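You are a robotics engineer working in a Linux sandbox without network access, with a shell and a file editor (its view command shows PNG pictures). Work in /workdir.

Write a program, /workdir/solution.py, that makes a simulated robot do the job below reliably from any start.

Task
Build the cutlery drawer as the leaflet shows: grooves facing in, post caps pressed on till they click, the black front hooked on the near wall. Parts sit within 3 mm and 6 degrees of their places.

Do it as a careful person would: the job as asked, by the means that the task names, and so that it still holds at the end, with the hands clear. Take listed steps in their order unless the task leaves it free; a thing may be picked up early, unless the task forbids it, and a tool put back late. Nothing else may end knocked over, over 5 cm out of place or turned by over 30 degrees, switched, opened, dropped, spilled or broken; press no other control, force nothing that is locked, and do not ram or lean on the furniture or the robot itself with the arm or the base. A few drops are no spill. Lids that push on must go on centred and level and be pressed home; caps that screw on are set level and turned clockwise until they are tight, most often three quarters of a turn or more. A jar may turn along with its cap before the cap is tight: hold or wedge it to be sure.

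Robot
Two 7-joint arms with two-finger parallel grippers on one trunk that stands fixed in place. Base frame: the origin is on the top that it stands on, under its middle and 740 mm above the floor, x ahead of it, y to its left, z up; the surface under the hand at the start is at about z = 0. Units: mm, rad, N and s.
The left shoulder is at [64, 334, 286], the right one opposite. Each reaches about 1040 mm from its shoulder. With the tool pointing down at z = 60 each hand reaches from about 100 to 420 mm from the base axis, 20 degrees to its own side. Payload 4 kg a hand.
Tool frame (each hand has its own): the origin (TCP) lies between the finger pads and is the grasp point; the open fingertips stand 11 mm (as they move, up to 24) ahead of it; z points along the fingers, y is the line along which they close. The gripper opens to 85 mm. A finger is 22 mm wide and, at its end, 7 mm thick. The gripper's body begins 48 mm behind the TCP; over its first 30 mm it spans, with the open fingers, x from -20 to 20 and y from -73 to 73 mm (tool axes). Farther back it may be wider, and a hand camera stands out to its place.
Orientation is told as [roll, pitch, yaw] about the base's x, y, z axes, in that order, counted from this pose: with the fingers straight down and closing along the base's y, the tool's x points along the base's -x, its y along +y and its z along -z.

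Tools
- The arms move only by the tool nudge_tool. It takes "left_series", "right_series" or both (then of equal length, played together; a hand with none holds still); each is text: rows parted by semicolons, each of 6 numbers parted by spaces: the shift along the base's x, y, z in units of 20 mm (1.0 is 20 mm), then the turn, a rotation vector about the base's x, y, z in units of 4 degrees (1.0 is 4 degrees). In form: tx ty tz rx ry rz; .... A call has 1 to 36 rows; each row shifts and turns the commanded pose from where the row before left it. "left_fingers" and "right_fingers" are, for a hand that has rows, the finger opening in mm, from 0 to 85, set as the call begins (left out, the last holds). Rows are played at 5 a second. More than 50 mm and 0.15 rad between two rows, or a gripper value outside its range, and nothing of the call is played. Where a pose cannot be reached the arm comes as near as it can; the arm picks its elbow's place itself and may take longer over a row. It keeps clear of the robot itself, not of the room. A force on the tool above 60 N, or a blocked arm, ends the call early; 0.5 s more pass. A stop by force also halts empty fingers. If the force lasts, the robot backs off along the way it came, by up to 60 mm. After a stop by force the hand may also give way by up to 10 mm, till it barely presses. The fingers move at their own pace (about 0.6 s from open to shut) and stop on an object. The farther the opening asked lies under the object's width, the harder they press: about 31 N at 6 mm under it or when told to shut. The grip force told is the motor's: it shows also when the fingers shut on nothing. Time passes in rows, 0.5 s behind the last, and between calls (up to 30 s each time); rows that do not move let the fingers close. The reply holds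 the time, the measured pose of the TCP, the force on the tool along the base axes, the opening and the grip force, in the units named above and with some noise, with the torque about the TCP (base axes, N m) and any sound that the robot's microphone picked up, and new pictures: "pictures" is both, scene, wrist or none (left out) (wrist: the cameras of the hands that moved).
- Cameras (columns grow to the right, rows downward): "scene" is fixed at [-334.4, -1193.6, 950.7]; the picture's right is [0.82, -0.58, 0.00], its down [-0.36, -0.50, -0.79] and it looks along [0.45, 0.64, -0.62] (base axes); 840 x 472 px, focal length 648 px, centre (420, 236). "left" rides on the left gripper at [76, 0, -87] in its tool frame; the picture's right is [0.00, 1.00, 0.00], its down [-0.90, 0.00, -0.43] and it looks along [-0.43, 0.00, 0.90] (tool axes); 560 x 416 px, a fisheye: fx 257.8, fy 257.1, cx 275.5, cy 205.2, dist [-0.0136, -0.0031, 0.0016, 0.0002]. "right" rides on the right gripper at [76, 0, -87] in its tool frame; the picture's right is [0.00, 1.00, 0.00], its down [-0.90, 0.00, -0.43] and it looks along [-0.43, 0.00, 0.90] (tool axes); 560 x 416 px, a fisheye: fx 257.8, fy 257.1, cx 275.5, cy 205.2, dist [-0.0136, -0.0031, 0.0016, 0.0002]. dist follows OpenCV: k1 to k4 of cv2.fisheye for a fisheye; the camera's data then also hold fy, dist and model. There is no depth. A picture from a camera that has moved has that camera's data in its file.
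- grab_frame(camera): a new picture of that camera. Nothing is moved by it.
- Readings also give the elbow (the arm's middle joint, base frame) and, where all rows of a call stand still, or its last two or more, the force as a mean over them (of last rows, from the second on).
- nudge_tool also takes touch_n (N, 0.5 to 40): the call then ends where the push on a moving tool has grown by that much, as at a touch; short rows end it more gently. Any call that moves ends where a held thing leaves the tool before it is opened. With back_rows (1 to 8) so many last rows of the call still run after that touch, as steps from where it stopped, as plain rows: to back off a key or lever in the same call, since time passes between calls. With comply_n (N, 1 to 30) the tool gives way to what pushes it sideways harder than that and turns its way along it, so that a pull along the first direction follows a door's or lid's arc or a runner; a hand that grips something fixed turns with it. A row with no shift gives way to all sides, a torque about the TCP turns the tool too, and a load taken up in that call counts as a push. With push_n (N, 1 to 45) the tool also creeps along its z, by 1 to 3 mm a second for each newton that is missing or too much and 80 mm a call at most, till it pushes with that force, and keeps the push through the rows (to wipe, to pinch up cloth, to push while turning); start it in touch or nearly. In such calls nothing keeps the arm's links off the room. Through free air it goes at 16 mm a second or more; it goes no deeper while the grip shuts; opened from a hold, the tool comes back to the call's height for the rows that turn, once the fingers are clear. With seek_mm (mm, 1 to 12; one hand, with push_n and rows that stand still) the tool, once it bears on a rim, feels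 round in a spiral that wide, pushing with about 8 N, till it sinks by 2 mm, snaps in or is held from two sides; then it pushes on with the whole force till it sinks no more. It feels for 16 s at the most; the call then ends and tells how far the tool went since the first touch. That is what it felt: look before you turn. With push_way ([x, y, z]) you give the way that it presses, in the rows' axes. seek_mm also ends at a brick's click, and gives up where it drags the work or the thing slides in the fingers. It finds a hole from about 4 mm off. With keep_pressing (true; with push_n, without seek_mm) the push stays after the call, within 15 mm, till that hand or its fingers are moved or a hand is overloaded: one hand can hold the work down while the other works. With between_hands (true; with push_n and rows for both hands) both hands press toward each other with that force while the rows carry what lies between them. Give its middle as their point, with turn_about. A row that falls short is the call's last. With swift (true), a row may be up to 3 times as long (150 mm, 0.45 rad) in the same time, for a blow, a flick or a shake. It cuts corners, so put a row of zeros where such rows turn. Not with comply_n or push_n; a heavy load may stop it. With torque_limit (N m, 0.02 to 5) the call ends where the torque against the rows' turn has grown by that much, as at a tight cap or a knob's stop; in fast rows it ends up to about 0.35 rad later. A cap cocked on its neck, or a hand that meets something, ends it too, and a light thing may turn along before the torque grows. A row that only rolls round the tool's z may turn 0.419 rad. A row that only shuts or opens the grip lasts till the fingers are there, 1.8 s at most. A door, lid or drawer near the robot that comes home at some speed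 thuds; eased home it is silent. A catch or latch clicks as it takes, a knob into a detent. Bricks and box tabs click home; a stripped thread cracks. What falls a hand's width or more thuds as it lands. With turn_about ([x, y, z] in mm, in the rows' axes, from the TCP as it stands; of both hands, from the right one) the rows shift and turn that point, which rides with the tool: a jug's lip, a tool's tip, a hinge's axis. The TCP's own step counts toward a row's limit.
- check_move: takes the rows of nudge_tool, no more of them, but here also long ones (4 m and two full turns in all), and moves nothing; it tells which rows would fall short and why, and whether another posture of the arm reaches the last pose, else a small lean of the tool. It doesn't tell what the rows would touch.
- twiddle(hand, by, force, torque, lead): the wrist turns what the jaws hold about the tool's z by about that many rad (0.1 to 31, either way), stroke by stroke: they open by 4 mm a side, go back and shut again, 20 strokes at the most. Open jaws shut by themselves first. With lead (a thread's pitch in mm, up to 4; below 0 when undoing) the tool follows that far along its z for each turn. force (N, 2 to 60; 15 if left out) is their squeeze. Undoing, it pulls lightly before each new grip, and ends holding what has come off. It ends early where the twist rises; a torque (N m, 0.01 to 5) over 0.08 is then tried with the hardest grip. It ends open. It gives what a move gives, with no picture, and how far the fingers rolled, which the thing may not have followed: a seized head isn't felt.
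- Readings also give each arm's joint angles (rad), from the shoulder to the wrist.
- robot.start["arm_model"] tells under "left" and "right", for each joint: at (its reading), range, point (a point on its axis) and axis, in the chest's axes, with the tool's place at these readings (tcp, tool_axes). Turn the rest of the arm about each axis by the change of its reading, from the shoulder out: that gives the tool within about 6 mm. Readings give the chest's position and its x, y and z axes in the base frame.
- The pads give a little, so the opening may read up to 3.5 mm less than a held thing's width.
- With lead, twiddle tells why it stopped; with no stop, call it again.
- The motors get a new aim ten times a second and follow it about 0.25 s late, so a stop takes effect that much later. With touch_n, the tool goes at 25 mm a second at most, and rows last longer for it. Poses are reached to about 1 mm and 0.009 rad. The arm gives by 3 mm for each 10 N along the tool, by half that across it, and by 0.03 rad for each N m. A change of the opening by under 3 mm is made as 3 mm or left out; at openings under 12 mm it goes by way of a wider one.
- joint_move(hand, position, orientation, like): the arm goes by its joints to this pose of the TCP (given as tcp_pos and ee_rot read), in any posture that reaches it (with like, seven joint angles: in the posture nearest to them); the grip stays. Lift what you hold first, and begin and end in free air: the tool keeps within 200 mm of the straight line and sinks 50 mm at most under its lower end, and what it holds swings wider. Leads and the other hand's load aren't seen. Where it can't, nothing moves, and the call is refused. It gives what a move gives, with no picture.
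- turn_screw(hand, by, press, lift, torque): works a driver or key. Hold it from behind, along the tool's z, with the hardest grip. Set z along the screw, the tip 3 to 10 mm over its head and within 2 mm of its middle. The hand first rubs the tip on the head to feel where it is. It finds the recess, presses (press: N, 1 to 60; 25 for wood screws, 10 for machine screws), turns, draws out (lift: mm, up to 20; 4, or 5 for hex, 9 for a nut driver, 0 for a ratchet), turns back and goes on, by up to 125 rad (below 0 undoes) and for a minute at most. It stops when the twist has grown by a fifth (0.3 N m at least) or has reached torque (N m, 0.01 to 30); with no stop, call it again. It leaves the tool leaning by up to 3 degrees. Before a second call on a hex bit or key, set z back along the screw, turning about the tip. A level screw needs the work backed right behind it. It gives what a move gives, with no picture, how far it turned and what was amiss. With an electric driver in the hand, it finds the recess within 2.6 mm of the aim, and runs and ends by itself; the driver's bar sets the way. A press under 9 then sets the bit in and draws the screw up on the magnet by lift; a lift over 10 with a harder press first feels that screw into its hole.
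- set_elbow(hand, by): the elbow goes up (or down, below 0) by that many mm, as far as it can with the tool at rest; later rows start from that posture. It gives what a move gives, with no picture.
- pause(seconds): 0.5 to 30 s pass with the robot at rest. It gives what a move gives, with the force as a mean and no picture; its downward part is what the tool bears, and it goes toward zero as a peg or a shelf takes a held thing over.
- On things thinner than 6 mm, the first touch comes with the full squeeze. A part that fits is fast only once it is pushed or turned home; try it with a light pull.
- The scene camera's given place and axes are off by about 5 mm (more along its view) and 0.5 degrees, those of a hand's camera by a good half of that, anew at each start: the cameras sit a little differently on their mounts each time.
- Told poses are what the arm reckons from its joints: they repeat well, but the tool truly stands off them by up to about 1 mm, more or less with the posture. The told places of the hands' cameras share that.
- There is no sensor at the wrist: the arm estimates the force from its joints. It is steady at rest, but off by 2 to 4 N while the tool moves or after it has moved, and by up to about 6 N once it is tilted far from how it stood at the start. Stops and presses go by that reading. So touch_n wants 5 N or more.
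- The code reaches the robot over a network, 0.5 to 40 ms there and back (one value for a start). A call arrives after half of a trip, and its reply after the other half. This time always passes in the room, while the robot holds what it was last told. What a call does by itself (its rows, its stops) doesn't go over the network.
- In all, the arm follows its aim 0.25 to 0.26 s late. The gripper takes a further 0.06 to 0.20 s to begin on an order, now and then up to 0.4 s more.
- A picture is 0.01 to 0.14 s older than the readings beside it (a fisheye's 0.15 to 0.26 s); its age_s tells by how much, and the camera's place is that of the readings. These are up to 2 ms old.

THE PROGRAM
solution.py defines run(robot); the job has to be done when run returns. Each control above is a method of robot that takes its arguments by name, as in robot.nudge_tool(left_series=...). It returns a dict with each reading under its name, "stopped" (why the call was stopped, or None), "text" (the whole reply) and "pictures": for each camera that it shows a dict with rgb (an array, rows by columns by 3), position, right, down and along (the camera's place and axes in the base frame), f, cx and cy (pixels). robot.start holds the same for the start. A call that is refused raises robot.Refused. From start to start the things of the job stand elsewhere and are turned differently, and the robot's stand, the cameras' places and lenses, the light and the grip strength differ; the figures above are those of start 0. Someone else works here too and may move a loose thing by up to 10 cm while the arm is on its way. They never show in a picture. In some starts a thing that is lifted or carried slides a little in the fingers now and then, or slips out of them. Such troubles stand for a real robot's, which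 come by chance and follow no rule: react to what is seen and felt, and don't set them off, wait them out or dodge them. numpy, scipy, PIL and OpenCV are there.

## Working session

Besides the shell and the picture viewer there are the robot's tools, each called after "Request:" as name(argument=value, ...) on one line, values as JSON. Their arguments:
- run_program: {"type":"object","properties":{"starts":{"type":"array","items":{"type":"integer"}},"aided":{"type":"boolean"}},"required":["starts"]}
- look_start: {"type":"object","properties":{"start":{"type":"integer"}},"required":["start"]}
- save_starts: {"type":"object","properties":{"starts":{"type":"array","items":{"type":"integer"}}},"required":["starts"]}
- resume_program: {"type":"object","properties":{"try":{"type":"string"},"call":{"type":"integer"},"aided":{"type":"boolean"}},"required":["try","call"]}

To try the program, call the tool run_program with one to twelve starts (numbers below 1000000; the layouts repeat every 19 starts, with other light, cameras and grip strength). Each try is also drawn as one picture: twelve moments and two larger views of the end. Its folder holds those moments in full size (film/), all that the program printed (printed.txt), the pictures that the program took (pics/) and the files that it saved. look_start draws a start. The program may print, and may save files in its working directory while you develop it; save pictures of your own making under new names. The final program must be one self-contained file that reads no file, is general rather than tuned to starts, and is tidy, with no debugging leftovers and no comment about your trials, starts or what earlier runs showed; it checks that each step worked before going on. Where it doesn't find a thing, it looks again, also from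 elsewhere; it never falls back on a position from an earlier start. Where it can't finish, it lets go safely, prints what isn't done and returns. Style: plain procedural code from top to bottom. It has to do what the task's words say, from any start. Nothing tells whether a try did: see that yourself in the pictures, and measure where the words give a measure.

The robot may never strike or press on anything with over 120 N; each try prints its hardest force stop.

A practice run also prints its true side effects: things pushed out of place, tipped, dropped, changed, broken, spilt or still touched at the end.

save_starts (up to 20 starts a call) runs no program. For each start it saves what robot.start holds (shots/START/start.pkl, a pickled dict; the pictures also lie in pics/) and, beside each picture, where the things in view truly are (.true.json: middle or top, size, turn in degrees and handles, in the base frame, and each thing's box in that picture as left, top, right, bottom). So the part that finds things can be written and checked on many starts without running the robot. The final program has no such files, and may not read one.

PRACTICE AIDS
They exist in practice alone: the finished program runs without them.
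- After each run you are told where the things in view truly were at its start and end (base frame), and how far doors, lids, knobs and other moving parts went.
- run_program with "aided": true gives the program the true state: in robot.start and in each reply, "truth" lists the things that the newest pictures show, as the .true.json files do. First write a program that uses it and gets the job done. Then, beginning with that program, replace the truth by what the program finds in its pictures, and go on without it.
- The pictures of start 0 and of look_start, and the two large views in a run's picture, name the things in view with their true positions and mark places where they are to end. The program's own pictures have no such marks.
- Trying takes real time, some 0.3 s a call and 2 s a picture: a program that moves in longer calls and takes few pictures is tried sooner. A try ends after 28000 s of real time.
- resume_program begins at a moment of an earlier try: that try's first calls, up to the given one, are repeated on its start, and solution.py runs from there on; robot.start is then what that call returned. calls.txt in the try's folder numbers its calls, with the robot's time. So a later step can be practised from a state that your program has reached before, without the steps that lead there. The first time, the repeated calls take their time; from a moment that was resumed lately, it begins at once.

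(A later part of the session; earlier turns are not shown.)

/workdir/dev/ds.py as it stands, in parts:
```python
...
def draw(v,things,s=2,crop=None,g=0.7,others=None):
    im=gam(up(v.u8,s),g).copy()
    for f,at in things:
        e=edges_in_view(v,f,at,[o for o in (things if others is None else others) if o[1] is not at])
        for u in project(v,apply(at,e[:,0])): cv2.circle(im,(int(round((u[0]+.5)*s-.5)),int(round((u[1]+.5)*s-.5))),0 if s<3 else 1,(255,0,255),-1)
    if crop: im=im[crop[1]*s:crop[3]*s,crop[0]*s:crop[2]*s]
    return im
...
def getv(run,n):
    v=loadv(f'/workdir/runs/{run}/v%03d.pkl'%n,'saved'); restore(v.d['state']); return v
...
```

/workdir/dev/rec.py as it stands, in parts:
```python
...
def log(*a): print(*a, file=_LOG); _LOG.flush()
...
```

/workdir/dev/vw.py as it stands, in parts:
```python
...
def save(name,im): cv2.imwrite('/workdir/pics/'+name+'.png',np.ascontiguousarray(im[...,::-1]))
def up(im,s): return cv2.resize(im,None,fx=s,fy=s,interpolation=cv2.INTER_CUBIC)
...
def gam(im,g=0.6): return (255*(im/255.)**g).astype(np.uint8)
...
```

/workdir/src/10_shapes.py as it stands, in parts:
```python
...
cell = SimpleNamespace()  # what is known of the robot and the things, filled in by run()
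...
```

View /workdir/pics/a.png

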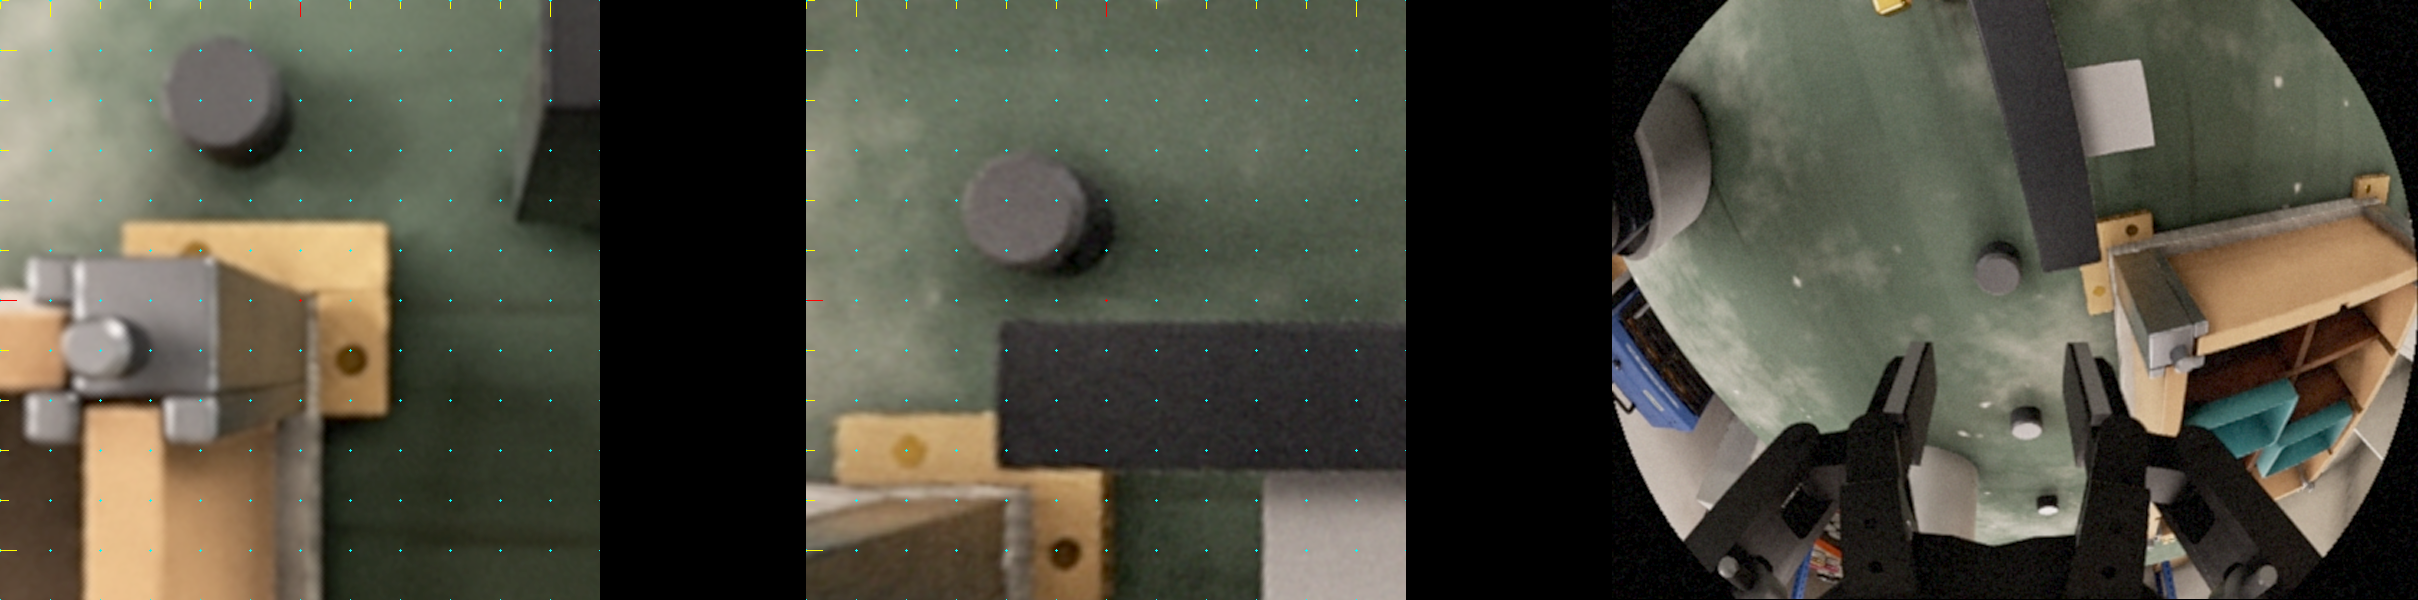

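```bash
cd /workdir && grep -B3 "swing \[34" runs/013_start5/log.txt | cut -c1-160; cat > /tmp/t2.py <<'EOF'
exec(open('/workdir/dev/ds.py').read())
import re
L=open('/workdir/runs/013_start5/log.txt').read().split('\n')
i=[k for k,l in enumerate(L) if 'swing [34' in l][0]; n=int(L[i-1].split()[1])
v=getv('013_start5',n); l=cell.load; at=v.tool@l.held
a=draw(v,[(l.form,at)],6,others=[],g=0.55,crop=(245,290,310,385))
v=getv('013_start5',n-1); l=cell.load; at=v.tool@l.held
b=draw(v,[(l.form,at)],6,others=[],g=0.55,crop=(245,290,310,385))
v=getv('013_start1',24); c=gam(up(v.u8,2),0.7)[100:670,200:900]
save('a',np.hstack([a,b,c]))
print([t for t in v.d['truth'] if t['name'] in ('short drawer wall','cross divider')])
EOF
python /tmp/t2.py
```

```text
  339.2 l 1 to [360.9 284.1 119.1] err [-0.7  0.1  0.2] [-0.1 -0.2 -0.1] F [1.1, -1.1, 0.3] M [0.03, 0.11, 0.09] w 5.9  
  345.7 l 30 to [360.9 284.1 108.6] err [-0.2  0.2 -0.2] [-0.1  0.1  0.1] F [1.4, 0.1, 1.0] M [-0.09, 0.24, 0.0] w 5.9  
  view 45 enter true-est [1.6 1.6 0.1] tilt 0 foot [63.0, 105.0]
# entered 72.0 -9.19 swing [34.5]
[{'name': 'short drawer wall', 'centre': [310.0, -30.0, 34.0], 'size': [165.0, 10.0, 60.0], 'yaw': 180.0, 'tilt': 0, 'foot_top_z': [4.0, 64.0]}, {'name': 'short drawer wall', 'centre': [312.0, -109.0, 40.0], 'size': [165.0, 10.0, 60.0], 'yaw': -180.0, 'tilt': 44, 'foot_top_z': [15.0, 65.0]}, {'name': 'cross divider', 'centre': [310.0, -121.0, 25.0], 'size': [177.0, 6.0, 42.0], 'yaw': 0.0, 'tilt': 11, 'foot_top_z': [4.0, 46.0]}, {'name': 'cross divider', 'centre': [310.0, -162.0, 25.0], 'size': [177.0, 6.0, 42.0], 'yaw': 0.0, 'tilt': 0, 'foot_top_z': [4.0, 46.0]}, {'name': 'cross divider', 'centre': [310.0, -206.0, 25.0], 'size': [177.0, 6.0, 42.0], 'yaw': 0.0, 'tilt': 0, 'foot_top_z': [4.0, 46.0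]}]
```

View /workdir/pics/a.png

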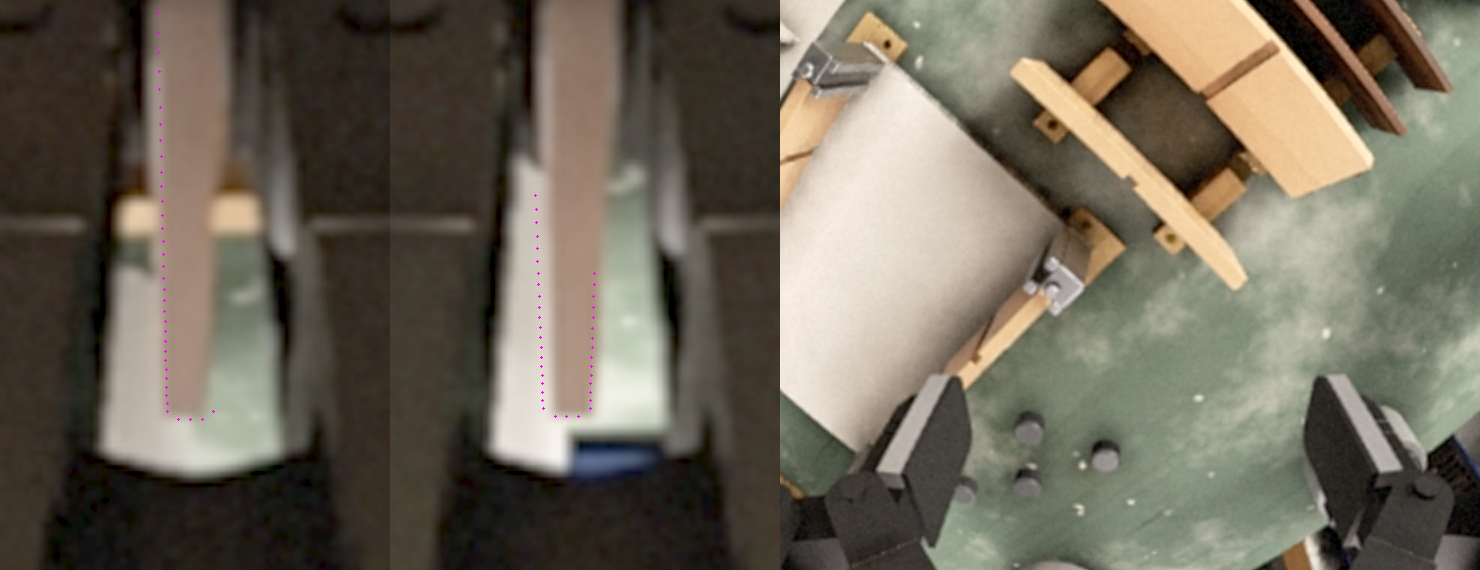

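```bash
cd /workdir && wc -l src/*.py dev/*.py && cat src/10_shapes.py src/20_vision.py
```

```text
  191 src/10_shapes.py
  168 src/20_vision.py
  165 src/30_search.py
  217 src/40_arms.py
  502 src/50_steps.py
   57 dev/cal0.py
   66 dev/ds.py
   10 dev/ed.py
   66 dev/fake.py
   50 dev/rec.py
   49 dev/vw.py
   22 dev/x1.py
   25 dev/x2.py
   24 dev/x3.py
   37 dev/x4.py
   20 dev/x5.py
   26 dev/x6.py
   69 dev/xlib.py
 1764 total
"""Builds the cutlery drawer in the leaflet's order.

Each part is found with the hand cameras, measured again from close by, gripped,
measured in the fingers, eased into its place and then checked there.
Units are mm, rad and N. Poses are 4 x 4 matrices in the robot's base frame.
"""
import itertools
from dataclasses import dataclass, replace
from types import SimpleNamespace

import cv2
import numpy as np
from scipy.ndimage import gaussian_filter1d, minimum_filter1d
from scipy.optimize import linear_sum_assignment
from scipy.spatial.transform import Rotation

HANDS = ("left", "right")
DEG = np.pi / 180
cell = SimpleNamespace()  # what is known of the robot and the things, filled in by run()


class Trouble(Exception):
    """A step did not work out."""


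class Lost(Trouble):
    """A part is not where it was thought to be."""


# ---------------------------------------------------------------- poses

def pose(x=0.0, y=0.0, z=0.0, rx=0.0, ry=0.0, rz=0.0):
    """A shift and a rotation vector as a pose."""
    matrix = np.eye(4)
    matrix[:3, :3] = cv2.Rodrigues(np.array([rx, ry, rz], float))[0]
    matrix[:3, 3] = x, y, z
    return matrix


def unpose(matrix):
    return np.r_[matrix[:3, 3], Rotation.from_matrix(matrix[:3, :3]).as_rotvec()]


def between(first, second):
    """The second pose in the axes of the first."""
    return np.linalg.inv(first) @ second


def apply(matrix, points):
    return np.asarray(points, float) @ matrix[:3, :3].T + matrix[:3, 3]


def raised(matrix, by):
    return pose(z=by) @ matrix


def at_height(matrix, z):
    return raised(matrix, z - matrix[2, 3])


def heading(matrix):
    return np.arctan2(matrix[1, 0], matrix[0, 0])


def wrap(angle):
    return (angle + np.pi) % (2 * np.pi) - np.pi


def unit(vectors):
    return vectors / (np.linalg.norm(vectors, axis=-1, keepdims=True) + 1e-12)


DOWN = pose(rx=np.pi)  # fingers down, the camera on the +x side
HALF_TURN = pose(rz=np.pi)


# ---------------------------------------------------------------- shapes
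# A shape is a set of boxes (x0, x1, y0, y1, z0, z1) with points along its edges. A part's
# x runs along it, its grooves or hooks face +y and its origin is the middle of its foot.

@dataclass(eq=False)
class Shape:
    name: str
    colour: str
    size: np.ndarray
    boxes: np.ndarray
    edges: np.ndarray
    cuts: tuple = ()


@dataclass(eq=False)
class Part:
    form: Shape
    at: np.ndarray
    score: float = 0.0


def inside(boxes, points, margin=0.0):
    points = points[:, None]
    return ((points > boxes[:, 0::2] - margin) & (points < boxes[:, 1::2] + margin)).all(2).any(1)


def shape(name, colour, size, boxes, spacing=3.0):
    """Each edge point has a tangent and the normals of the two faces that meet there."""
    boxes, axes, rows = np.array(boxes, float), np.eye(3), []
    for box, along in itertools.product(boxes, range(3)):
        a, b = (along + 1) % 3, (along + 2) % 3
        start, end = box[2 * along:2 * along + 2]
        count = max(3, int((end - start) / spacing))
        for side_a, side_b in itertools.product((0, 1), repeat=2):
            corner = axes[a] * box[2 * a + side_a] + axes[b] * box[2 * b + side_b]
            for t in np.linspace(start, end, count + 2)[1:-1]:
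                rows.append([corner + axes[along] * t, axes[along],
                             axes[a] * (2 * side_a - 1), axes[b] * (2 * side_b - 1)])
    rows = np.array(rows)
    point, first, second = rows[:, 0], 0.2 * rows[:, 2], 0.2 * rows[:, 3]
    covered = inside(boxes, point + first - second) | inside(boxes, point - first + second)
    return Shape(name, colour, np.array(size, float), boxes, rows[~covered])


def spans(length, cuts):
    """The stretches of a board that its 7 mm cuts leave."""
    ends = [-length / 2] + [c + side for c in cuts for side in (-3.5, 3.5)] + [length / 2]
    return list(zip(ends[0::2], ends[1::2]))


def wall_shape(name, length, grooves):
    boxes = [(-length / 2, length / 2, -5, 1, 0, 60)]
    boxes += [(a, b, 1, 5, 0, 60) for a, b in spans(length, grooves)]
    wall = shape(name, "pale", (length, 10, 60), boxes)
    wall.cuts = grooves
    return wall


def divider_shape(name, length, notches, whole, notched):
    boxes = [(-length / 2, length / 2, -3, 3, *whole)]
    boxes += [(a, b, -3, 3, *notched) for a, b in spans(length, notches)]
    return shape(name, "brown", (length, 6, 42), boxes)


def bin_shape():
    boxes = [(-39.5, 39.5, y, y + 2.2, 0, 56) for y in (-27.5, 25.3)]
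    boxes += [(x, x + 2.2, -25.3, 25.3, 0, 56) for x in (-39.5, 37.3)]
    tub = shape("bin", "teal", (79, 55, 56), boxes + [(-37.3, 37.3, -25.3, 25.3, 0, 2)], 2.0)
    tub.edges = tub.edges[(np.abs(tub.edges[:, 0, :2]) < (33, 21)).any(1)]  # its corners are rounded
    return tub


def cap_shape():
    cap = shape("post cap", "black", (24, 24, 15), [(-8.4, 8.4, -8.4, 8.4, 0, 15)])
    angles = np.arange(36) * 10 * DEG
    out = np.c_[np.cos(angles), np.sin(angles), 0 * angles]
    cap.edges = np.array([[11 * o + (0, 0, 15), (-o[1], o[0], 0), o, (0, 0, 1)] for o in out])
    return cap


def bottom_shape():
    boxes = [(-102, 102, -142, 142, 4, FLOOR)]
    post = [(-6, 12, -6, 12), (-12, -5.8, -12, -5.8), (5.8, 12, -12, -6), (-12, -6, 5.8, 12)]
    for (x, y), (x0, x1, y0, y1) in itertools.product(POSTS, post):
        boxes.append((*sorted(x + np.sign(x) * np.array([x0, x1])),
                      *sorted(y + np.sign(y) * np.array([y0, y1])), FLOOR, RIM))
    bottom = shape("drawer bottom", "white", (204, 284, FLOOR), boxes, 4.0)
    bottom.edges = bottom.edges[bottom.edges[:, 0, 2] >= FLOOR]
    return bottom


RACK, FLOOR, RIM = 4.0, 12.0, 72.0  # heights of the racks' slots, the drawer's floor and its posts
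GROOVES = (-64, 0, 64)
POSTS = [(90, 130), (90, -130), (-90, 130), (-90, -130)]
BOTTOM = bottom_shape()
LONG_WALL = wall_shape("long wall", 245, GROOVES)
SHORT_WALL = wall_shape("short wall", 165, (0,))
LONG_DIVIDER = divider_shape("long divider", 257, GROOVES, (0, 21), (21, 42))
CROSS_DIVIDER = divider_shape("cross divider", 177, (0,), (21, 42), (0, 21))
BIN = bin_shape()
CAP = cap_shape()
FRONT = shape("front", "black", (284, 14, 80), [
    (-142, 142, -7, 7, 0, 80),
    (-116, -92, 7, 29, 65, 68), (-116, -92, 26, 29, 51, 65),
    (92, 116, 7, 29, 65, 68), (92, 116, 26, 29, 51, 65)])
BOARDS = [LONG_WALL, SHORT_WALL, LONG_DIVIDER, CROSS_DIVIDER]
FORMS = BOARDS + [BIN, CAP, FRONT]
SEATS = {  # the leaflet's steps in order, in the drawer's frame
    LONG_WALL: [pose(90, 0, FLOOR, rz=np.pi / 2), pose(-90, 0, FLOOR, rz=-np.pi / 2)],
    SHORT_WALL: [pose(0, 130, FLOOR, rz=np.pi), pose(0, -130, FLOOR)],
    LONG_DIVIDER: [pose(0, 0, FLOOR, rz=np.pi / 2)],
    CROSS_DIVIDER: [pose(0, y, FLOOR) for y in GROOVES],
    BIN: [pose(-44, 32, FLOOR), pose(44, -32, FLOOR)],
    CAP: [pose(x, y, RIM) for x, y in POSTS],
    FRONT: [pose(-110, 0, 7, rz=-np.pi / 2)]}


# ---------------------------------------------------------------- cameras

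def project(view, points):
    """Columns and rows of points in a hand camera's fisheye picture."""
    local = (points - view.camera[:3, 3]) @ view.camera[:3, :3]
    off_axis = np.hypot(local[..., 0], local[..., 1])
    angle = np.arctan2(off_axis, local[..., 2])
    scale = angle * np.polyval(view.bend, angle ** 2) / np.maximum(off_axis, 1e-9)
    return local[..., :2] * scale[..., None] * view.focal + view.centre


def sample(image, pixels):
    """The picture's values at any array of pixels."""
    flat = pixels.reshape(-1, 2).astype(np.float32)
    padded = np.resize(flat, (len(flat) // 1024 + 1, 1024, 2))
    values = cv2.remap(image, padded, None, cv2.INTER_LINEAR, borderMode=cv2.BORDER_REPLICATE)
    return values.reshape(-1, *image.shape[2:])[:len(flat)].reshape(pixels.shape[:-1] + image.shape[2:])


def finger_lead(width):
    """How far the fingertips stand ahead of the TCP at this opening."""
    return np.sqrt(57.0 ** 2 - (width / 2 - 5) ** 2) - 32.7


def hand_outline(width):
    """Boxes in the tool's frame that hide things from its camera."""
    boxes, lead, half = [(-22, 22, -42, 42, -200, -56)], finger_lead(width), width / 2
    for side in (-1, 1):
        boxes.append((-12.5, 12.5, *sorted(side * (half + np.array([-0.3, 12]))), -30, lead + 2))
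        boxes.append((-21, 21, *sorted(side * (half + np.array([-0.6, 14]))), -45, lead - 41))
        boxes.append((-21, 21, *sorted(side * np.array([min(half, 5 + half / 2) - 0.6, half + 14])), -110, -38))
        boxes.append((-10, 10, *sorted(side * np.array([half + 10, 90])), -110, lead - 47))
    return np.array(boxes, float)


def make_view(hand, picture, tool, width):
    told = np.eye(4)
    told[:3] = np.array([picture[key] for key in ("right", "down", "along", "position")]).T
    rgb = np.asarray(picture["rgb"], np.float32)
    return SimpleNamespace(
        hand=hand, rgb=rgb, maps={}, told=told, camera=told @ cell.mount[hand], tool=tool,
        outline=hand_outline(width), focal=np.array([picture["f"], picture["fy"]]),
        centre=np.array([picture["cx"], picture["cy"]]), bend=np.r_[picture["dist"][::-1], 1.0])


TINTS = {  # log(red/green), log(blue/green) and log(green) against the white plate: mean, spread
    "pale": ((0.13, -0.27, 0.0), (0.15, 0.13, 0.35)),
    "brown": ((0.42, -0.33, -1.05), (0.14, 0.20, 0.50)),
    "black": ((-0.02, 0.05, -1.1), (0.08, 0.09, 0.70)),
    "teal": ((-0.62, 0.04, -0.6), (0.24, 0.14, 0.70)),
    "white": ((0.0, -0.02, -0.1), (0.07, 0.09, 0.40))}


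def likeness(view, colour):
    """How much each pixel has this colour, 0 to 1."""
    if colour not in view.maps:
        red, green, blue = cv2.split(np.log(cv2.GaussianBlur(view.rgb, (0, 0), 0.7) / cell.white[view.hand] + 0.02))
        mean, spread = TINTS[colour]
        tints = np.dstack([red - green, blue - green, green])
        view.maps[colour] = np.exp(-0.5 * (((tints - mean) / spread) ** 2).sum(2)).astype(np.float32)
    return view.maps[colour]


def crossed(boxes, frame, eye, points):
    """Whether the line from each point to the eye passes through one of the boxes."""
    back = np.linalg.inv(frame)
    start = apply(back, points)[:, None]
    ray = apply(back, eye) - start + 1e-9
    hull = np.c_[boxes[:, 0::2].min(0), boxes[:, 1::2].max(0)].reshape(1, 6)
    hit = np.ones(len(points), bool)
    for group in (hull, boxes):
        first, second = ((group[:, k::2] - start[hit]) / ray[hit] for k in (0, 1))
        enter = np.maximum(np.minimum(first, second).max(2), 0)
        leave = np.minimum(np.maximum(first, second).min(2), 1)
        hit[hit] = (enter < leave).any(1)
    return hit


def visible(view, points, things=()):
    """Whether points are in the picture, hidden neither by the hand nor by things (shape, pose)."""
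    pixels = project(view, points)
    size = np.array(view.rgb.shape[1::-1])
    shown = ((pixels > 5) & (pixels < size - 6)).all(1)
    shown &= np.linalg.norm(pixels - size / 2, axis=1) < size[0] / 2 - 12
    for boxes, frame in [(view.outline, view.tool)] + [(s.boxes, at) for s, at in things]:
        shown[shown] = ~crossed(boxes, frame, view.camera[:3, 3], points[shown])
    return shown


# ---------------------------------------------------------------- fitting a shape's edges

def edges_in_view(view, form, at, others):
    """The edge points that this view should show."""
    edges = form.edges
    eye = apply(np.linalg.inv(at), view.camera[:3, 3])
    facing = np.einsum("nkj,nj->nk", edges[:, 2:], unit(eye - edges[:, 0]))
    edges = edges[(facing.max(1) > 0.15) & ((facing.min(1) < 0) | (form.name != BIN.name))]
    clear = edges[:, 0] + 0.3 * (edges[:, 2] + edges[:, 3])
    return edges[visible(view, apply(at, clear), [(form, at)] + list(others))]


def colour_steps(colours):
    """For rows of colours a quarter pixel apart: the strength of the step at each, plain and against the grain."""
    slope = 4 * np.linalg.norm(gaussian_filter1d(colours, 2.5, axis=1, order=1), axis=2)
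    return slope, slope / (3.0 + 0.03 * gaussian_filter1d(colours.mean(2), 8, axis=1))


def edge_profiles(view, form, at, edges, reach):
    """The steps across each edge point, from the inside out. Bins and caps stand out by their tint alone."""
    pixels = project(view, apply(at, edges[:, 0]))
    along = unit(project(view, apply(at, edges[:, 0] + edges[:, 1])) - pixels)
    outward = project(view, apply(at, edges[:, 0] + (edges[:, 2] + edges[:, 3]) * (1, 1, 0))) - pixels
    across = along @ np.array([[0, 1], [-1, 0]])
    across *= np.where((across * outward).sum(1) < 0, -1, 1)[:, None]
    steps = np.arange(-4 * reach - 8, 4 * reach + 9) / 4
    grid = pixels[:, None] + steps[:, None] * across[:, None]
    image = likeness(view, form.colour) if form in (BIN, CAP) else view.rgb
    profiles = np.mean([sample(image, grid + k * along[:, None]) for k in (-1.5, -0.5, 0.5, 1.5)], 0)
    if form in (BIN, CAP):
        slope = contrast = np.maximum(-60 * gaussian_filter1d(profiles, 3, axis=1, order=1), 0)
    else:
        slope, contrast = colour_steps(profiles)
    return pixels, across, slope[:, 8:-8], contrast[:, 8:-8]


def find_edges(view, form, at, edges, reach):
    """Where the picture has a step near each edge point, its direction and how sure that is."""
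    pixels, across, slope, contrast = edge_profiles(view, form, at, edges, reach)
    steps = np.linspace(-reach, reach, slope.shape[1])
    peaks = (slope[:, 1:-1] >= slope[:, :-2]) & (slope[:, 1:-1] > slope[:, 2:])
    merit = peaks * (np.sqrt(contrast) * np.exp(-0.5 * (steps / reach) ** 2))[:, 1:-1]
    rows, best = np.arange(len(edges)), merit.argmax(1) + 1
    before, peak, after = (slope[rows, best + k] for k in (-1, 0, 1))
    nudge = np.clip((before - after) / (2 * (before - 2 * peak + after) - 1e-9), -1, 1) / 4
    sure = np.clip(contrast[rows, best] - 0.6, 0, 1) * peaks.any(1)
    return pixels + across * (steps[best] + nudge)[:, None], across, sure


def settle(arrange, guess, spread, reaches):
    """Moves the unknowns till the edges of the (view, shape, pose, others) that arrange gives
    for them lie on the pictures' edges. Spread says how far each may be from its guess.
    Returns them, and each edge point with whether it was found."""
    guess, spread = np.array(guess, float), np.array(spread, float)
    values, free = guess.copy(), np.flatnonzero(spread)
    for reach in reaches:
        marks = []
        for view, form, at, others in arrange(values):
            edges = edges_in_view(view, form, at, others)
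            marks.append((edges, *find_edges(view, form, at, edges, reach)))
        sure = np.concatenate([mark[3] for mark in marks])

        def misses(trial):
            return np.concatenate([((project(view, apply(at, edges[:, 0])) - found) * across).sum(1)
                                   for (view, _, at, _), (edges, found, across, _) in zip(arrange(trial), marks)])

        miss = misses(values)
        slopes = np.array([(misses(values + 0.01 * spread * np.eye(len(values))[k]) - miss) / 0.01 for k in free]).T
        step = np.zeros(len(free))
        for scale in np.geomspace(reach, reach / 5, 8):
            weight = 2 * sure / (1 + ((miss + slopes @ step) / scale) ** 2) ** 2
            weighted = slopes.T * weight
            step = -np.linalg.solve(weighted @ slopes + np.eye(len(free)),
                                    weighted @ miss + (values - guess)[free] / spread[free])
        values[free] += step * spread[free]
    found = (np.abs(misses(values)) < 1.0) & (sure > 0.2)
    return values, np.concatenate([mark[0] for mark in marks]), found
```

```bash
cd /workdir && cat src/30_search.py src/40_arms.py
```

```text
# ---------------------------------------------------------------- finding things in pictures

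def level_grid(origin, counts, step):
    """Points on the level plane around the origin; rows run along its x."""
    x, y = np.meshgrid(*[(np.arange(n) - (n - 1) / 2) * step for n in counts], indexing="ij")
    return apply(origin, np.stack([x, y, 0 * x], -1))


def spot_drawer(view):
    """The score and pose of the best white plate of the drawer's size with darker bench all round."""
    white = view.rgb.min(2) / np.percentile(view.rgb.min(2), 97)
    best = (-1.0, None)
    for yaw in np.arange(-42, 43, 3) * DEG:
        points = level_grid(pose(*view.tool[:2, 3], FLOOR, rz=yaw), (150, 220), 4.0)
        shown = visible(view, points.reshape(-1, 3)).reshape(150, 220)
        plan = np.where(shown, np.minimum(sample(white, project(view, points)), 0.8), 0.4)
        sides = [np.roll(strip, side * (half - 1), axis) - np.roll(strip, side * (half + 2), axis)
                 for axis, half, strip in ((0, 25, cv2.blur(plan, (51, 3))), (1, 35, cv2.blur(plan, (3, 31))))
                 for side in (-1, 1)]
        score = np.min(sides, 0) + np.mean(sides, 0)
        peak = np.unravel_index(score.argmax(), score.shape)
        if score[peak] > best[0]:
            best = score[peak], pose(*points[peak][:2], rz=yaw)
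    return best


def plan_of(colour, views, points):
    """How much the points have this colour, judged most by the views from straight above."""
    total, weights = 0.4e-6, 1e-6  # what no view shows stays undecided
    for view in views:
        ray = view.camera[:3, 3] - points
        distance = np.linalg.norm(ray, axis=-1)
        weight = (ray[..., 2] / distance) ** 4 * (200 / distance) ** 2
        weight[weight < 0.004] = 0
        weight[weight > 0] *= visible(view, points[weight > 0])
        total, weights = total + weight * sample(likeness(view, colour), project(view, points)), weights + weight
    return (total / weights).astype(np.float32)


def top_pattern(form, yaw, step):
    """Weights that sum a plan over the form's top face, less its border and what is beyond a board's ends."""
    length, width = form.size[:2] / 2
    count = int((length + 26) / step) * 2 + 1
    x, y, _ = np.abs(level_grid(pose(rz=-yaw), (count, count), step)).transpose(2, 0, 1)
    outside = np.hypot(x, y) - length if form is CAP else np.maximum(x - length, y - width)
    if form is BIN:
        outside = np.abs(outside + 1.5) - 1.5
    areas = [(1, np.clip(0.5 - outside / step, 0, 1)), (-1, (outside > 2) & (outside < 7))]
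    if length > 5 * width:
        areas.append((-0.8, (np.abs(x - length - 14) < 10) & (y < width)))
    return sum(weight * area / area.sum() for weight, area in areas)


def spot(form, views, origin, extent, step=2.0):
    """What looks like the form in an area around the origin, each with its score."""
    points = level_grid(at_height(origin, form.size[2] + 2), [int(e / step) for e in extent], step)
    plan = plan_of(form.colour, views, points)
    yaws = [0.0] if form is CAP else np.linspace(0, np.pi, 2 * int(form.size[0] / 4), endpoint=False)
    best, best_yaw = np.full(plan.shape, -1.0), np.zeros(plan.shape)
    for yaw in yaws:
        score = cv2.filter2D(plan, -1, top_pattern(form, yaw, step), borderType=cv2.BORDER_CONSTANT)
        best_yaw[score > best] = yaw
        best = np.maximum(best, score)
    peaks = (best >= cv2.dilate(best, np.ones((9, 9)))) & (best > 0.25)
    return [Part(form, pose(*point[:2], 2, rz=heading(origin) + yaw), score)
            for score, point, yaw in zip(best[peaks], points[peaks], best_yaw[peaks])]


def leaflet_edge(views):
    """For places along the drawer's y, how far behind its middle the white of the leaflets begins."""
    points = level_grid(at_height(cell.drawer @ pose(165), 0), (20, 330), 4.0)
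    white = cv2.blur(plan_of("white", views, points), (9, 1)) > 0.35
    first = np.where(white.any(0), white.argmax(0), len(white))
    return apply(np.linalg.inv(cell.drawer), points[0])[:, 1], minimum_filter1d(125 + 4 * first, 41)


def assembly(drawer):
    """The bottom and all that is built on it, as shapes and poses."""
    return [(BOTTOM, drawer)] + [(form, drawer @ local) for form, local in cell.built]


def scenery(but=None):
    return assembly(cell.drawer) + [(part.form, part.at) for part in cell.loose if part is not but]


def overlaps(part, form, at):
    """Whether the part, seen from above, covers some of another thing."""
    length, width = part.form.size[:2] / 2
    points = apply(between(at, part.at), box_points([(-length, length, -width, width, 0, 0)], 4))
    return (np.abs(points[:, :2]) < form.size[:2] / 2 - 3 * (form is CAP)).all(1).any()


def free_seats(form):
    taken = [seat[:3, 3] for other, seat in cell.built if other is form]
    return [seat for seat in SEATS[form] if not any(np.allclose(seat[:3, 3], place) for place in taken)]


def in_stock(form):
    return [part for part in cell.loose if part.form is form]


def take_stock(views, origin, extent):
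    """Adds the likeliest loose parts in an area to the stock, as many of each form as are missing."""
    wanted = [form for form in FORMS for _ in free_seats(form)[len(in_stock(form)):]]
    finds = [part for form in FORMS if form in wanted for part in spot(form, views, origin, extent)]
    for part in sorted(finds, key=lambda part: -part.score):
        taken = [(BOTTOM, cell.drawer)] + [(other.form, other.at) for other in cell.loose]
        if part.form in wanted and not any(overlaps(part, *other) for other in taken):
            wanted.remove(part.form)
            cell.loose.append(part)
            measure(part, sorted(views, key=lambda view: np.linalg.norm(view.camera[:3, 3] - part.at[:3, 3]))[:2])


def outline_found(form, edges, found):
    """How well the outline of the form's top was found, 0 to 1."""
    top = edges[:, 0, 2] > form.size[2] - 0.1
    ends = top & (np.abs(edges[:, 0, 0]) > form.size[0] / 2 - 0.6)
    shares = [found[part].sum() / (part.sum() + 1) for part in (top, top if form is CAP else ends)]
    return np.sqrt(shares[0] * shares[1])


def grooves_seen(form, at, views):
    """How much darker a wall's top is at its grooves than across from them."""
    marks = np.array([[(x + dx, y, form.size[2]) for x in form.cuts for dx in (-1.5, 0, 1.5)] for y in (3.2, -3.2)])
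    darker = 0.0
    for view in views:
        points = apply(at, marks)
        shown = visible(view, points[0]) & visible(view, points[1])
        light = np.log(sample(view.rgb[..., 1], project(view, points)) + 5)
        darker += ((light[1] - light[0]) * shown).mean()
    return darker


def measure(part, views):
    """Fits a standing part to the views and finds which way it faces. Returns how well it fits."""
    form, others, fits = part.form, scenery(part), []
    turns = (0, np.pi) if form is FRONT or form.cuts else (0,)
    for turn, foot in itertools.product(turns, (0,) if form in (BIN, CAP) else (0, RACK)):
        start = at_height(part.at, foot) @ pose(rz=turn)
        values, edges, found = settle(
            lambda v: [(view, form, start @ pose(*v[:3], rz=v[3]), others) for view in views],
            np.zeros(4), (5, 5, 0.7, 0 if form is CAP else 0.06), (8, 5, 3, 2, 1.5))
        at, quality = start @ pose(*values[:3], rz=values[3]), outline_found(form, edges, found)
        right_way = not form.cuts or grooves_seen(form, at, views) > 0
        fits.append((right_way + quality + 2 * found.sum() / (len(found) + 1), quality, at))
    _, quality, part.at = max(fits, key=lambda fit: fit[0])
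    return quality


def find_near(part, view):
    """Finds a part again in a close view. Returns whether it is there."""
    others = [(other.form, other.at) for other in cell.loose if other is not part] + [(BOTTOM, cell.drawer)]
    finds = [find for find in spot(part.form, [view], part.at, part.form.size[:2] + 200)
             if not any(overlaps(find, *other) for other in others)]
    before = part.at
    for find in sorted(finds, key=lambda find: np.linalg.norm(find.at[:2, 3] - before[:2, 3]) / 300 - find.score)[:3]:
        part.at = find.at
        quality = measure(part, [view])
        trace("near", find.score, quality)
        if quality > (0.4 if part.form is CAP else 0.55):
            return True
    part.at = before
    return False


# ---------------------------------------------------------------- what the arms can reach

UPPER_ARM, FOREARM, WRIST = 421.0, 314.0, 309.0
CAMERA = np.array([76.0, 0.0, -87.0])  # in the tool's frame
HIGH = 330.0  # a height of the TCP that clears all that stands on the bench


def posture(hand, tool):
    """Elbow, wrist, the wrist's bend and the last joint's angle, with the elbow up."""
    shoulder, along = cell.shoulder[hand], tool[:3, 2]
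    wrist = tool[:3, 3] - WRIST * along
    span = np.linalg.norm(wrist - shoulder)
    out = (wrist - shoulder) / span
    cosine = np.clip((UPPER_ARM ** 2 + span ** 2 - FOREARM ** 2) / (2 * UPPER_ARM * span), -1, 1)
    elbow = shoulder + UPPER_ARM * (out * cosine + unit((0, 0, 1) - out * out[2]) * np.sqrt(1 - cosine ** 2))
    forearm = unit(wrist - elbow) @ tool[:3, :3]
    return elbow, wrist, np.arccos(forearm[2]), np.arctan2(forearm[1], forearm[0])


def box_points(boxes, spacing):
    grids = [np.meshgrid(*[np.linspace(box[k], box[k + 1], int((box[k + 1] - box[k]) / spacing) + 2)
                           for k in (0, 2, 4)]) for box in boxes]
    return np.concatenate([np.stack(grid, -1).reshape(-1, 3) for grid in grids])


def hand_points(width):
    """Points of the fingers, their links, the gripper, its camera and the wrist."""
    lead, half = finger_lead(width), width / 2
    fingers = box_points([(-11, 11, half, half + 7, lead - 30, lead)], 6)
    links = box_points([(-18, 18, half, half + 22, lead - 58, lead - 40),
                        (-20, 20, 25, 60 + width / 7, -90, -48)], 14)
    body = box_points([(-36, 36, -36, 36, -300, -70), (55, 98, -22, 22, -125, -76),
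                       (40, 82, -45, 45, -200, -155)], 24)
    return np.concatenate([fingers, fingers * (1, -1, 1), links, links * (1, -1, 1), body])


def strain(hand, tool, points):
    """0 for an easy pose, more towards the arm's limits, and infinite where the arm cannot
    take it or would bring the points (in the tool's frame) near the robot or the leaflets."""
    elbow, wrist, bend, twist = posture(hand, tool)
    span = np.linalg.norm(wrist - cell.shoulder[hand])
    if not (252 < span < 727 and 0.25 < bend < 1.9):
        return np.inf
    points = apply(tool, points)
    forearm = np.linspace(elbow, wrist, 6)
    for other, shoulder in cell.shoulder.items():
        room = np.where(points[:, 2] < 120, 54, 66 if other == hand else 80)
        if (np.linalg.norm(points[:, :2] - shoulder[:2], axis=1) < room).any():
            return np.inf
    if (np.linalg.norm(points[:, :2], axis=1) < 55).any() or (np.linalg.norm(forearm[:, :2], axis=1) < 100).any():
        return np.inf  # the mast between the arms
    if cell.drawer is not None:
        local = apply(np.linalg.inv(cell.drawer), points)
        room = np.interp(local[:, 1], *cell.leaflets) + np.minimum(0.45 * local[:, 2], 60)
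        if ((local[:, 2] < 285) & (local[:, 0] > room)).any():
            return np.inf  # the leaflets that stand behind the drawer
    return max(0, 285 - span) / 30 + max(0, span - 600) / 100 + max(0, abs(twist) - 2.3) * 3


def easy(hand, tool, points):
    """The strain of a pose to stop at: the last joint must be off its stop there."""
    return strain(hand, tool, points) if abs(posture(hand, tool)[3]) < 2.8 else np.inf


def yaw_and_lean(tool):
    """Splits the tool's orientation into a turn about the vertical and a lean from it."""
    x, y, z, w = Rotation.from_matrix(tool[:3, :3] @ DOWN[:3, :3]).as_quat()
    yaw = 2 * np.arctan2(z, w)
    return yaw, unpose(pose(rz=-yaw) @ tool @ DOWN)[3:]


def leg(start, end, turns):
    """Poses on the straight way to the end, one for each row, with so many extra full turns."""
    (yaw, lean), (end_yaw, end_lean) = yaw_and_lean(start), yaw_and_lean(end)
    turn = wrap(end_yaw - yaw) + 2 * np.pi * turns
    shift = end[:3, 3] - start[:3, 3]
    rows = int(max(np.linalg.norm(shift) / 42, np.hypot(turn, np.linalg.norm(end_lean - lean)) / 0.13)) + 1
    return [pose(*(start[:3, 3] + t * shift), rz=yaw + t * turn) @ pose(0, 0, 0, *(lean + t * (end_lean - lean))) @ DOWN
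            for t in np.arange(1, rows + 1) / rows]


def route(hand, stops, points):
    """A way through the stops that keeps clear and keeps the last joint in range, or None."""
    way = [cell.aim[hand]]
    joint = cell.reading[hand + "_joint angles"][6] * cell.twist_sign[hand]
    for stop in stops:
        for turns in (0, 1, -1):
            poses = leg(way[-1], stop, turns)
            twists = np.unwrap([posture(hand, p)[3] for p in [way[-1]] + poses])
            twists += 2 * np.pi * np.round((joint - twists[0]) / (2 * np.pi))
            if np.abs(twists[1:]).max() < max(2.95, abs(twists[0]) + 0.02):
                break
        else:
            return None
        if not all(np.isfinite(strain(hand, p, points)) for p in poses[:-1]):
            return None
        way, joint = way + poses, twists[-1]
    return way[1:]


# ---------------------------------------------------------------- moving

def note(reply):
    cell.reading.update({key: value for key, value in reply.items() if key != "pictures"})
    return reply


def measured(hand):
    tool = pose(*cell.reading[hand + "_tcp_pos"])
    tool[:3, :3] = Rotation.from_euler("xyz", cell.reading[hand + "_ee_rot"]).as_matrix() @ np.diag([-1, 1, -1])
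    return tool


def opening(hand):
    return cell.reading[hand + "_width"]


def play(hand, poses, fingers=None, **options):
    """Moves the hand's aim through the poses. Returns why it was stopped, or None."""
    if fingers is not None:
        options[hand + "_fingers"] = float(fingers)
    for first in range(0, len(poses), 36):
        way = [cell.aim[hand]] + list(poses[first:first + 36])
        rows = [np.r_[(b[:3, 3] - a[:3, 3]) / 20, unpose(b @ np.linalg.inv(a))[3:] / (4 * DEG)]
                for a, b in zip(way, way[1:])]
        options[hand + "_series"] = "; ".join(" ".join("%.5f" % value for value in row) for row in rows)
        stopped = note(cell.robot.nudge_tool(**options))["stopped"]
        cell.aim[hand] = way[-1]
        if stopped:
            cell.aim[hand] = measured(hand)
            return stopped
    return None


def anchor(hand):
    """In free air: brings the reckoned aim to within the arm's smallest step of where the hand is."""
    tool, limit = measured(hand), np.repeat([0.35, 0.003], 3)
    cell.aim[hand] = tool @ pose(*np.clip(unpose(between(tool, cell.aim[hand])), -limit, limit))


def steps(start, end, length):
    """Poses on a short straight way, so many mm apart."""
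    change = unpose(between(start, end))
    count = int(max(np.linalg.norm(change[:3]) / length, np.linalg.norm(change[3:]) / 0.1)) + 1
    return [start @ pose(*(change * k / count)) for k in range(1, count + 1)]


def glide(hand, tool, length=25.0, fingers=None, **options):
    return play(hand, steps(cell.aim[hand], tool, length), fingers, **options)


def park_pose(hand):
    side = np.sign(cell.shoulder[hand][1])
    return pose(*(cell.shoulder[hand][:2] + (180, 270 * side)), HIGH, rz=side) @ DOWN


def detours(hand, tool, points):
    """Stops on the way to a pose: up, across and down; first straight and low, then round and high."""
    here, base = cell.aim[hand], cell.shoulder[hand][:2]
    level = 108 - min(apply(p, points)[:, 2].min() - p[2, 3] for p in (here, tool))
    outward = unit((here[:2, 3] + tool[:2, 3]) / 2 - base)
    hubs = [] if cell.drawer is None else [cell.drawer[:2, 3]]
    for height in (level, level + 70, max(HIGH, level + 205)):
        start, end = (at_height(p, max(p[2, 3], height)) for p in (here, tool))
        for hub in [None] + hubs + [base + 330 * outward, base + 480 * outward]:
            turn = [] if hub is None else [pose(*(hub - p[:2, 3])) @ p for p in (start, end)]
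            stops = [start] + turn + [end, tool]
            yield [b for a, b in zip([here] + stops, stops) if np.abs(a - b).max() > 1e-6] or [tool]


def travel(hand, tool, load=None, fingers=None):
    """Takes the hand, with the points of its load, through free air to a pose."""
    other = HANDS[hand == "left"]
    if not cell.parked[other]:
        cell.parked[hand] = True
        park(other)
    points = hand_points(opening(hand) if fingers is None else max(opening(hand), fingers))
    if load is not None:
        points = np.concatenate([points, load])
    way = next(filter(None, (route(hand, stops, points) for stops in detours(hand, tool, points))), None)
    if way is None:
        raise Trouble("the %s hand finds no clear way" % hand)
    cell.parked[hand] = False
    stopped = play(hand, way, fingers)
    miss = unpose(between(tool, measured(hand)))
    anchor(hand)
    if stopped or np.linalg.norm(miss[:3]) > 5 or np.linalg.norm(miss[3:]) > 0.04:
        raise Trouble("the %s hand did not get there (%s)" % (hand, stopped or "it fell short"))


def park(hand):
    travel(hand, park_pose(hand))
    cell.parked[hand] = True


def look(hand):
    """A picture from the hand's camera, with the hand at rest."""
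    reply = note(cell.robot.nudge_tool(**{hand + "_series": "0 0 0 0 0 0"}, pictures="wrist"))
    return make_view(hand, reply["pictures"][hand], measured(hand), opening(hand))


def wake(robot):
    """Takes in the robot's state and lifts both hands clear."""
    model = robot.start["arm_model"]
    cell.robot, cell.reading, cell.drawer, cell.leaflets = robot, {}, None, ([0], [125])
    cell.built, cell.loose, cell.white, cell.load = [], [], {}, None
    note(robot.start)
    chest = np.array(robot.start["chest position"])
    cell.shoulder = {h: chest + (*model[h]["point"][0][:2], model[h]["point"][1][2]) for h in HANDS}
    cell.twist_sign = {h: -np.sign(np.dot(model[h]["axis"][6], model[h]["tool_axes"][2])) for h in HANDS}
    cell.mount = {h: np.eye(4) for h in HANDS}
    cell.aim = {h: measured(h) for h in HANDS}
    cell.parked = {h: True for h in HANDS}
    for hand in HANDS:
        glide(hand, at_height(cell.aim[hand], max(HIGH, cell.aim[hand][2, 3])))
```

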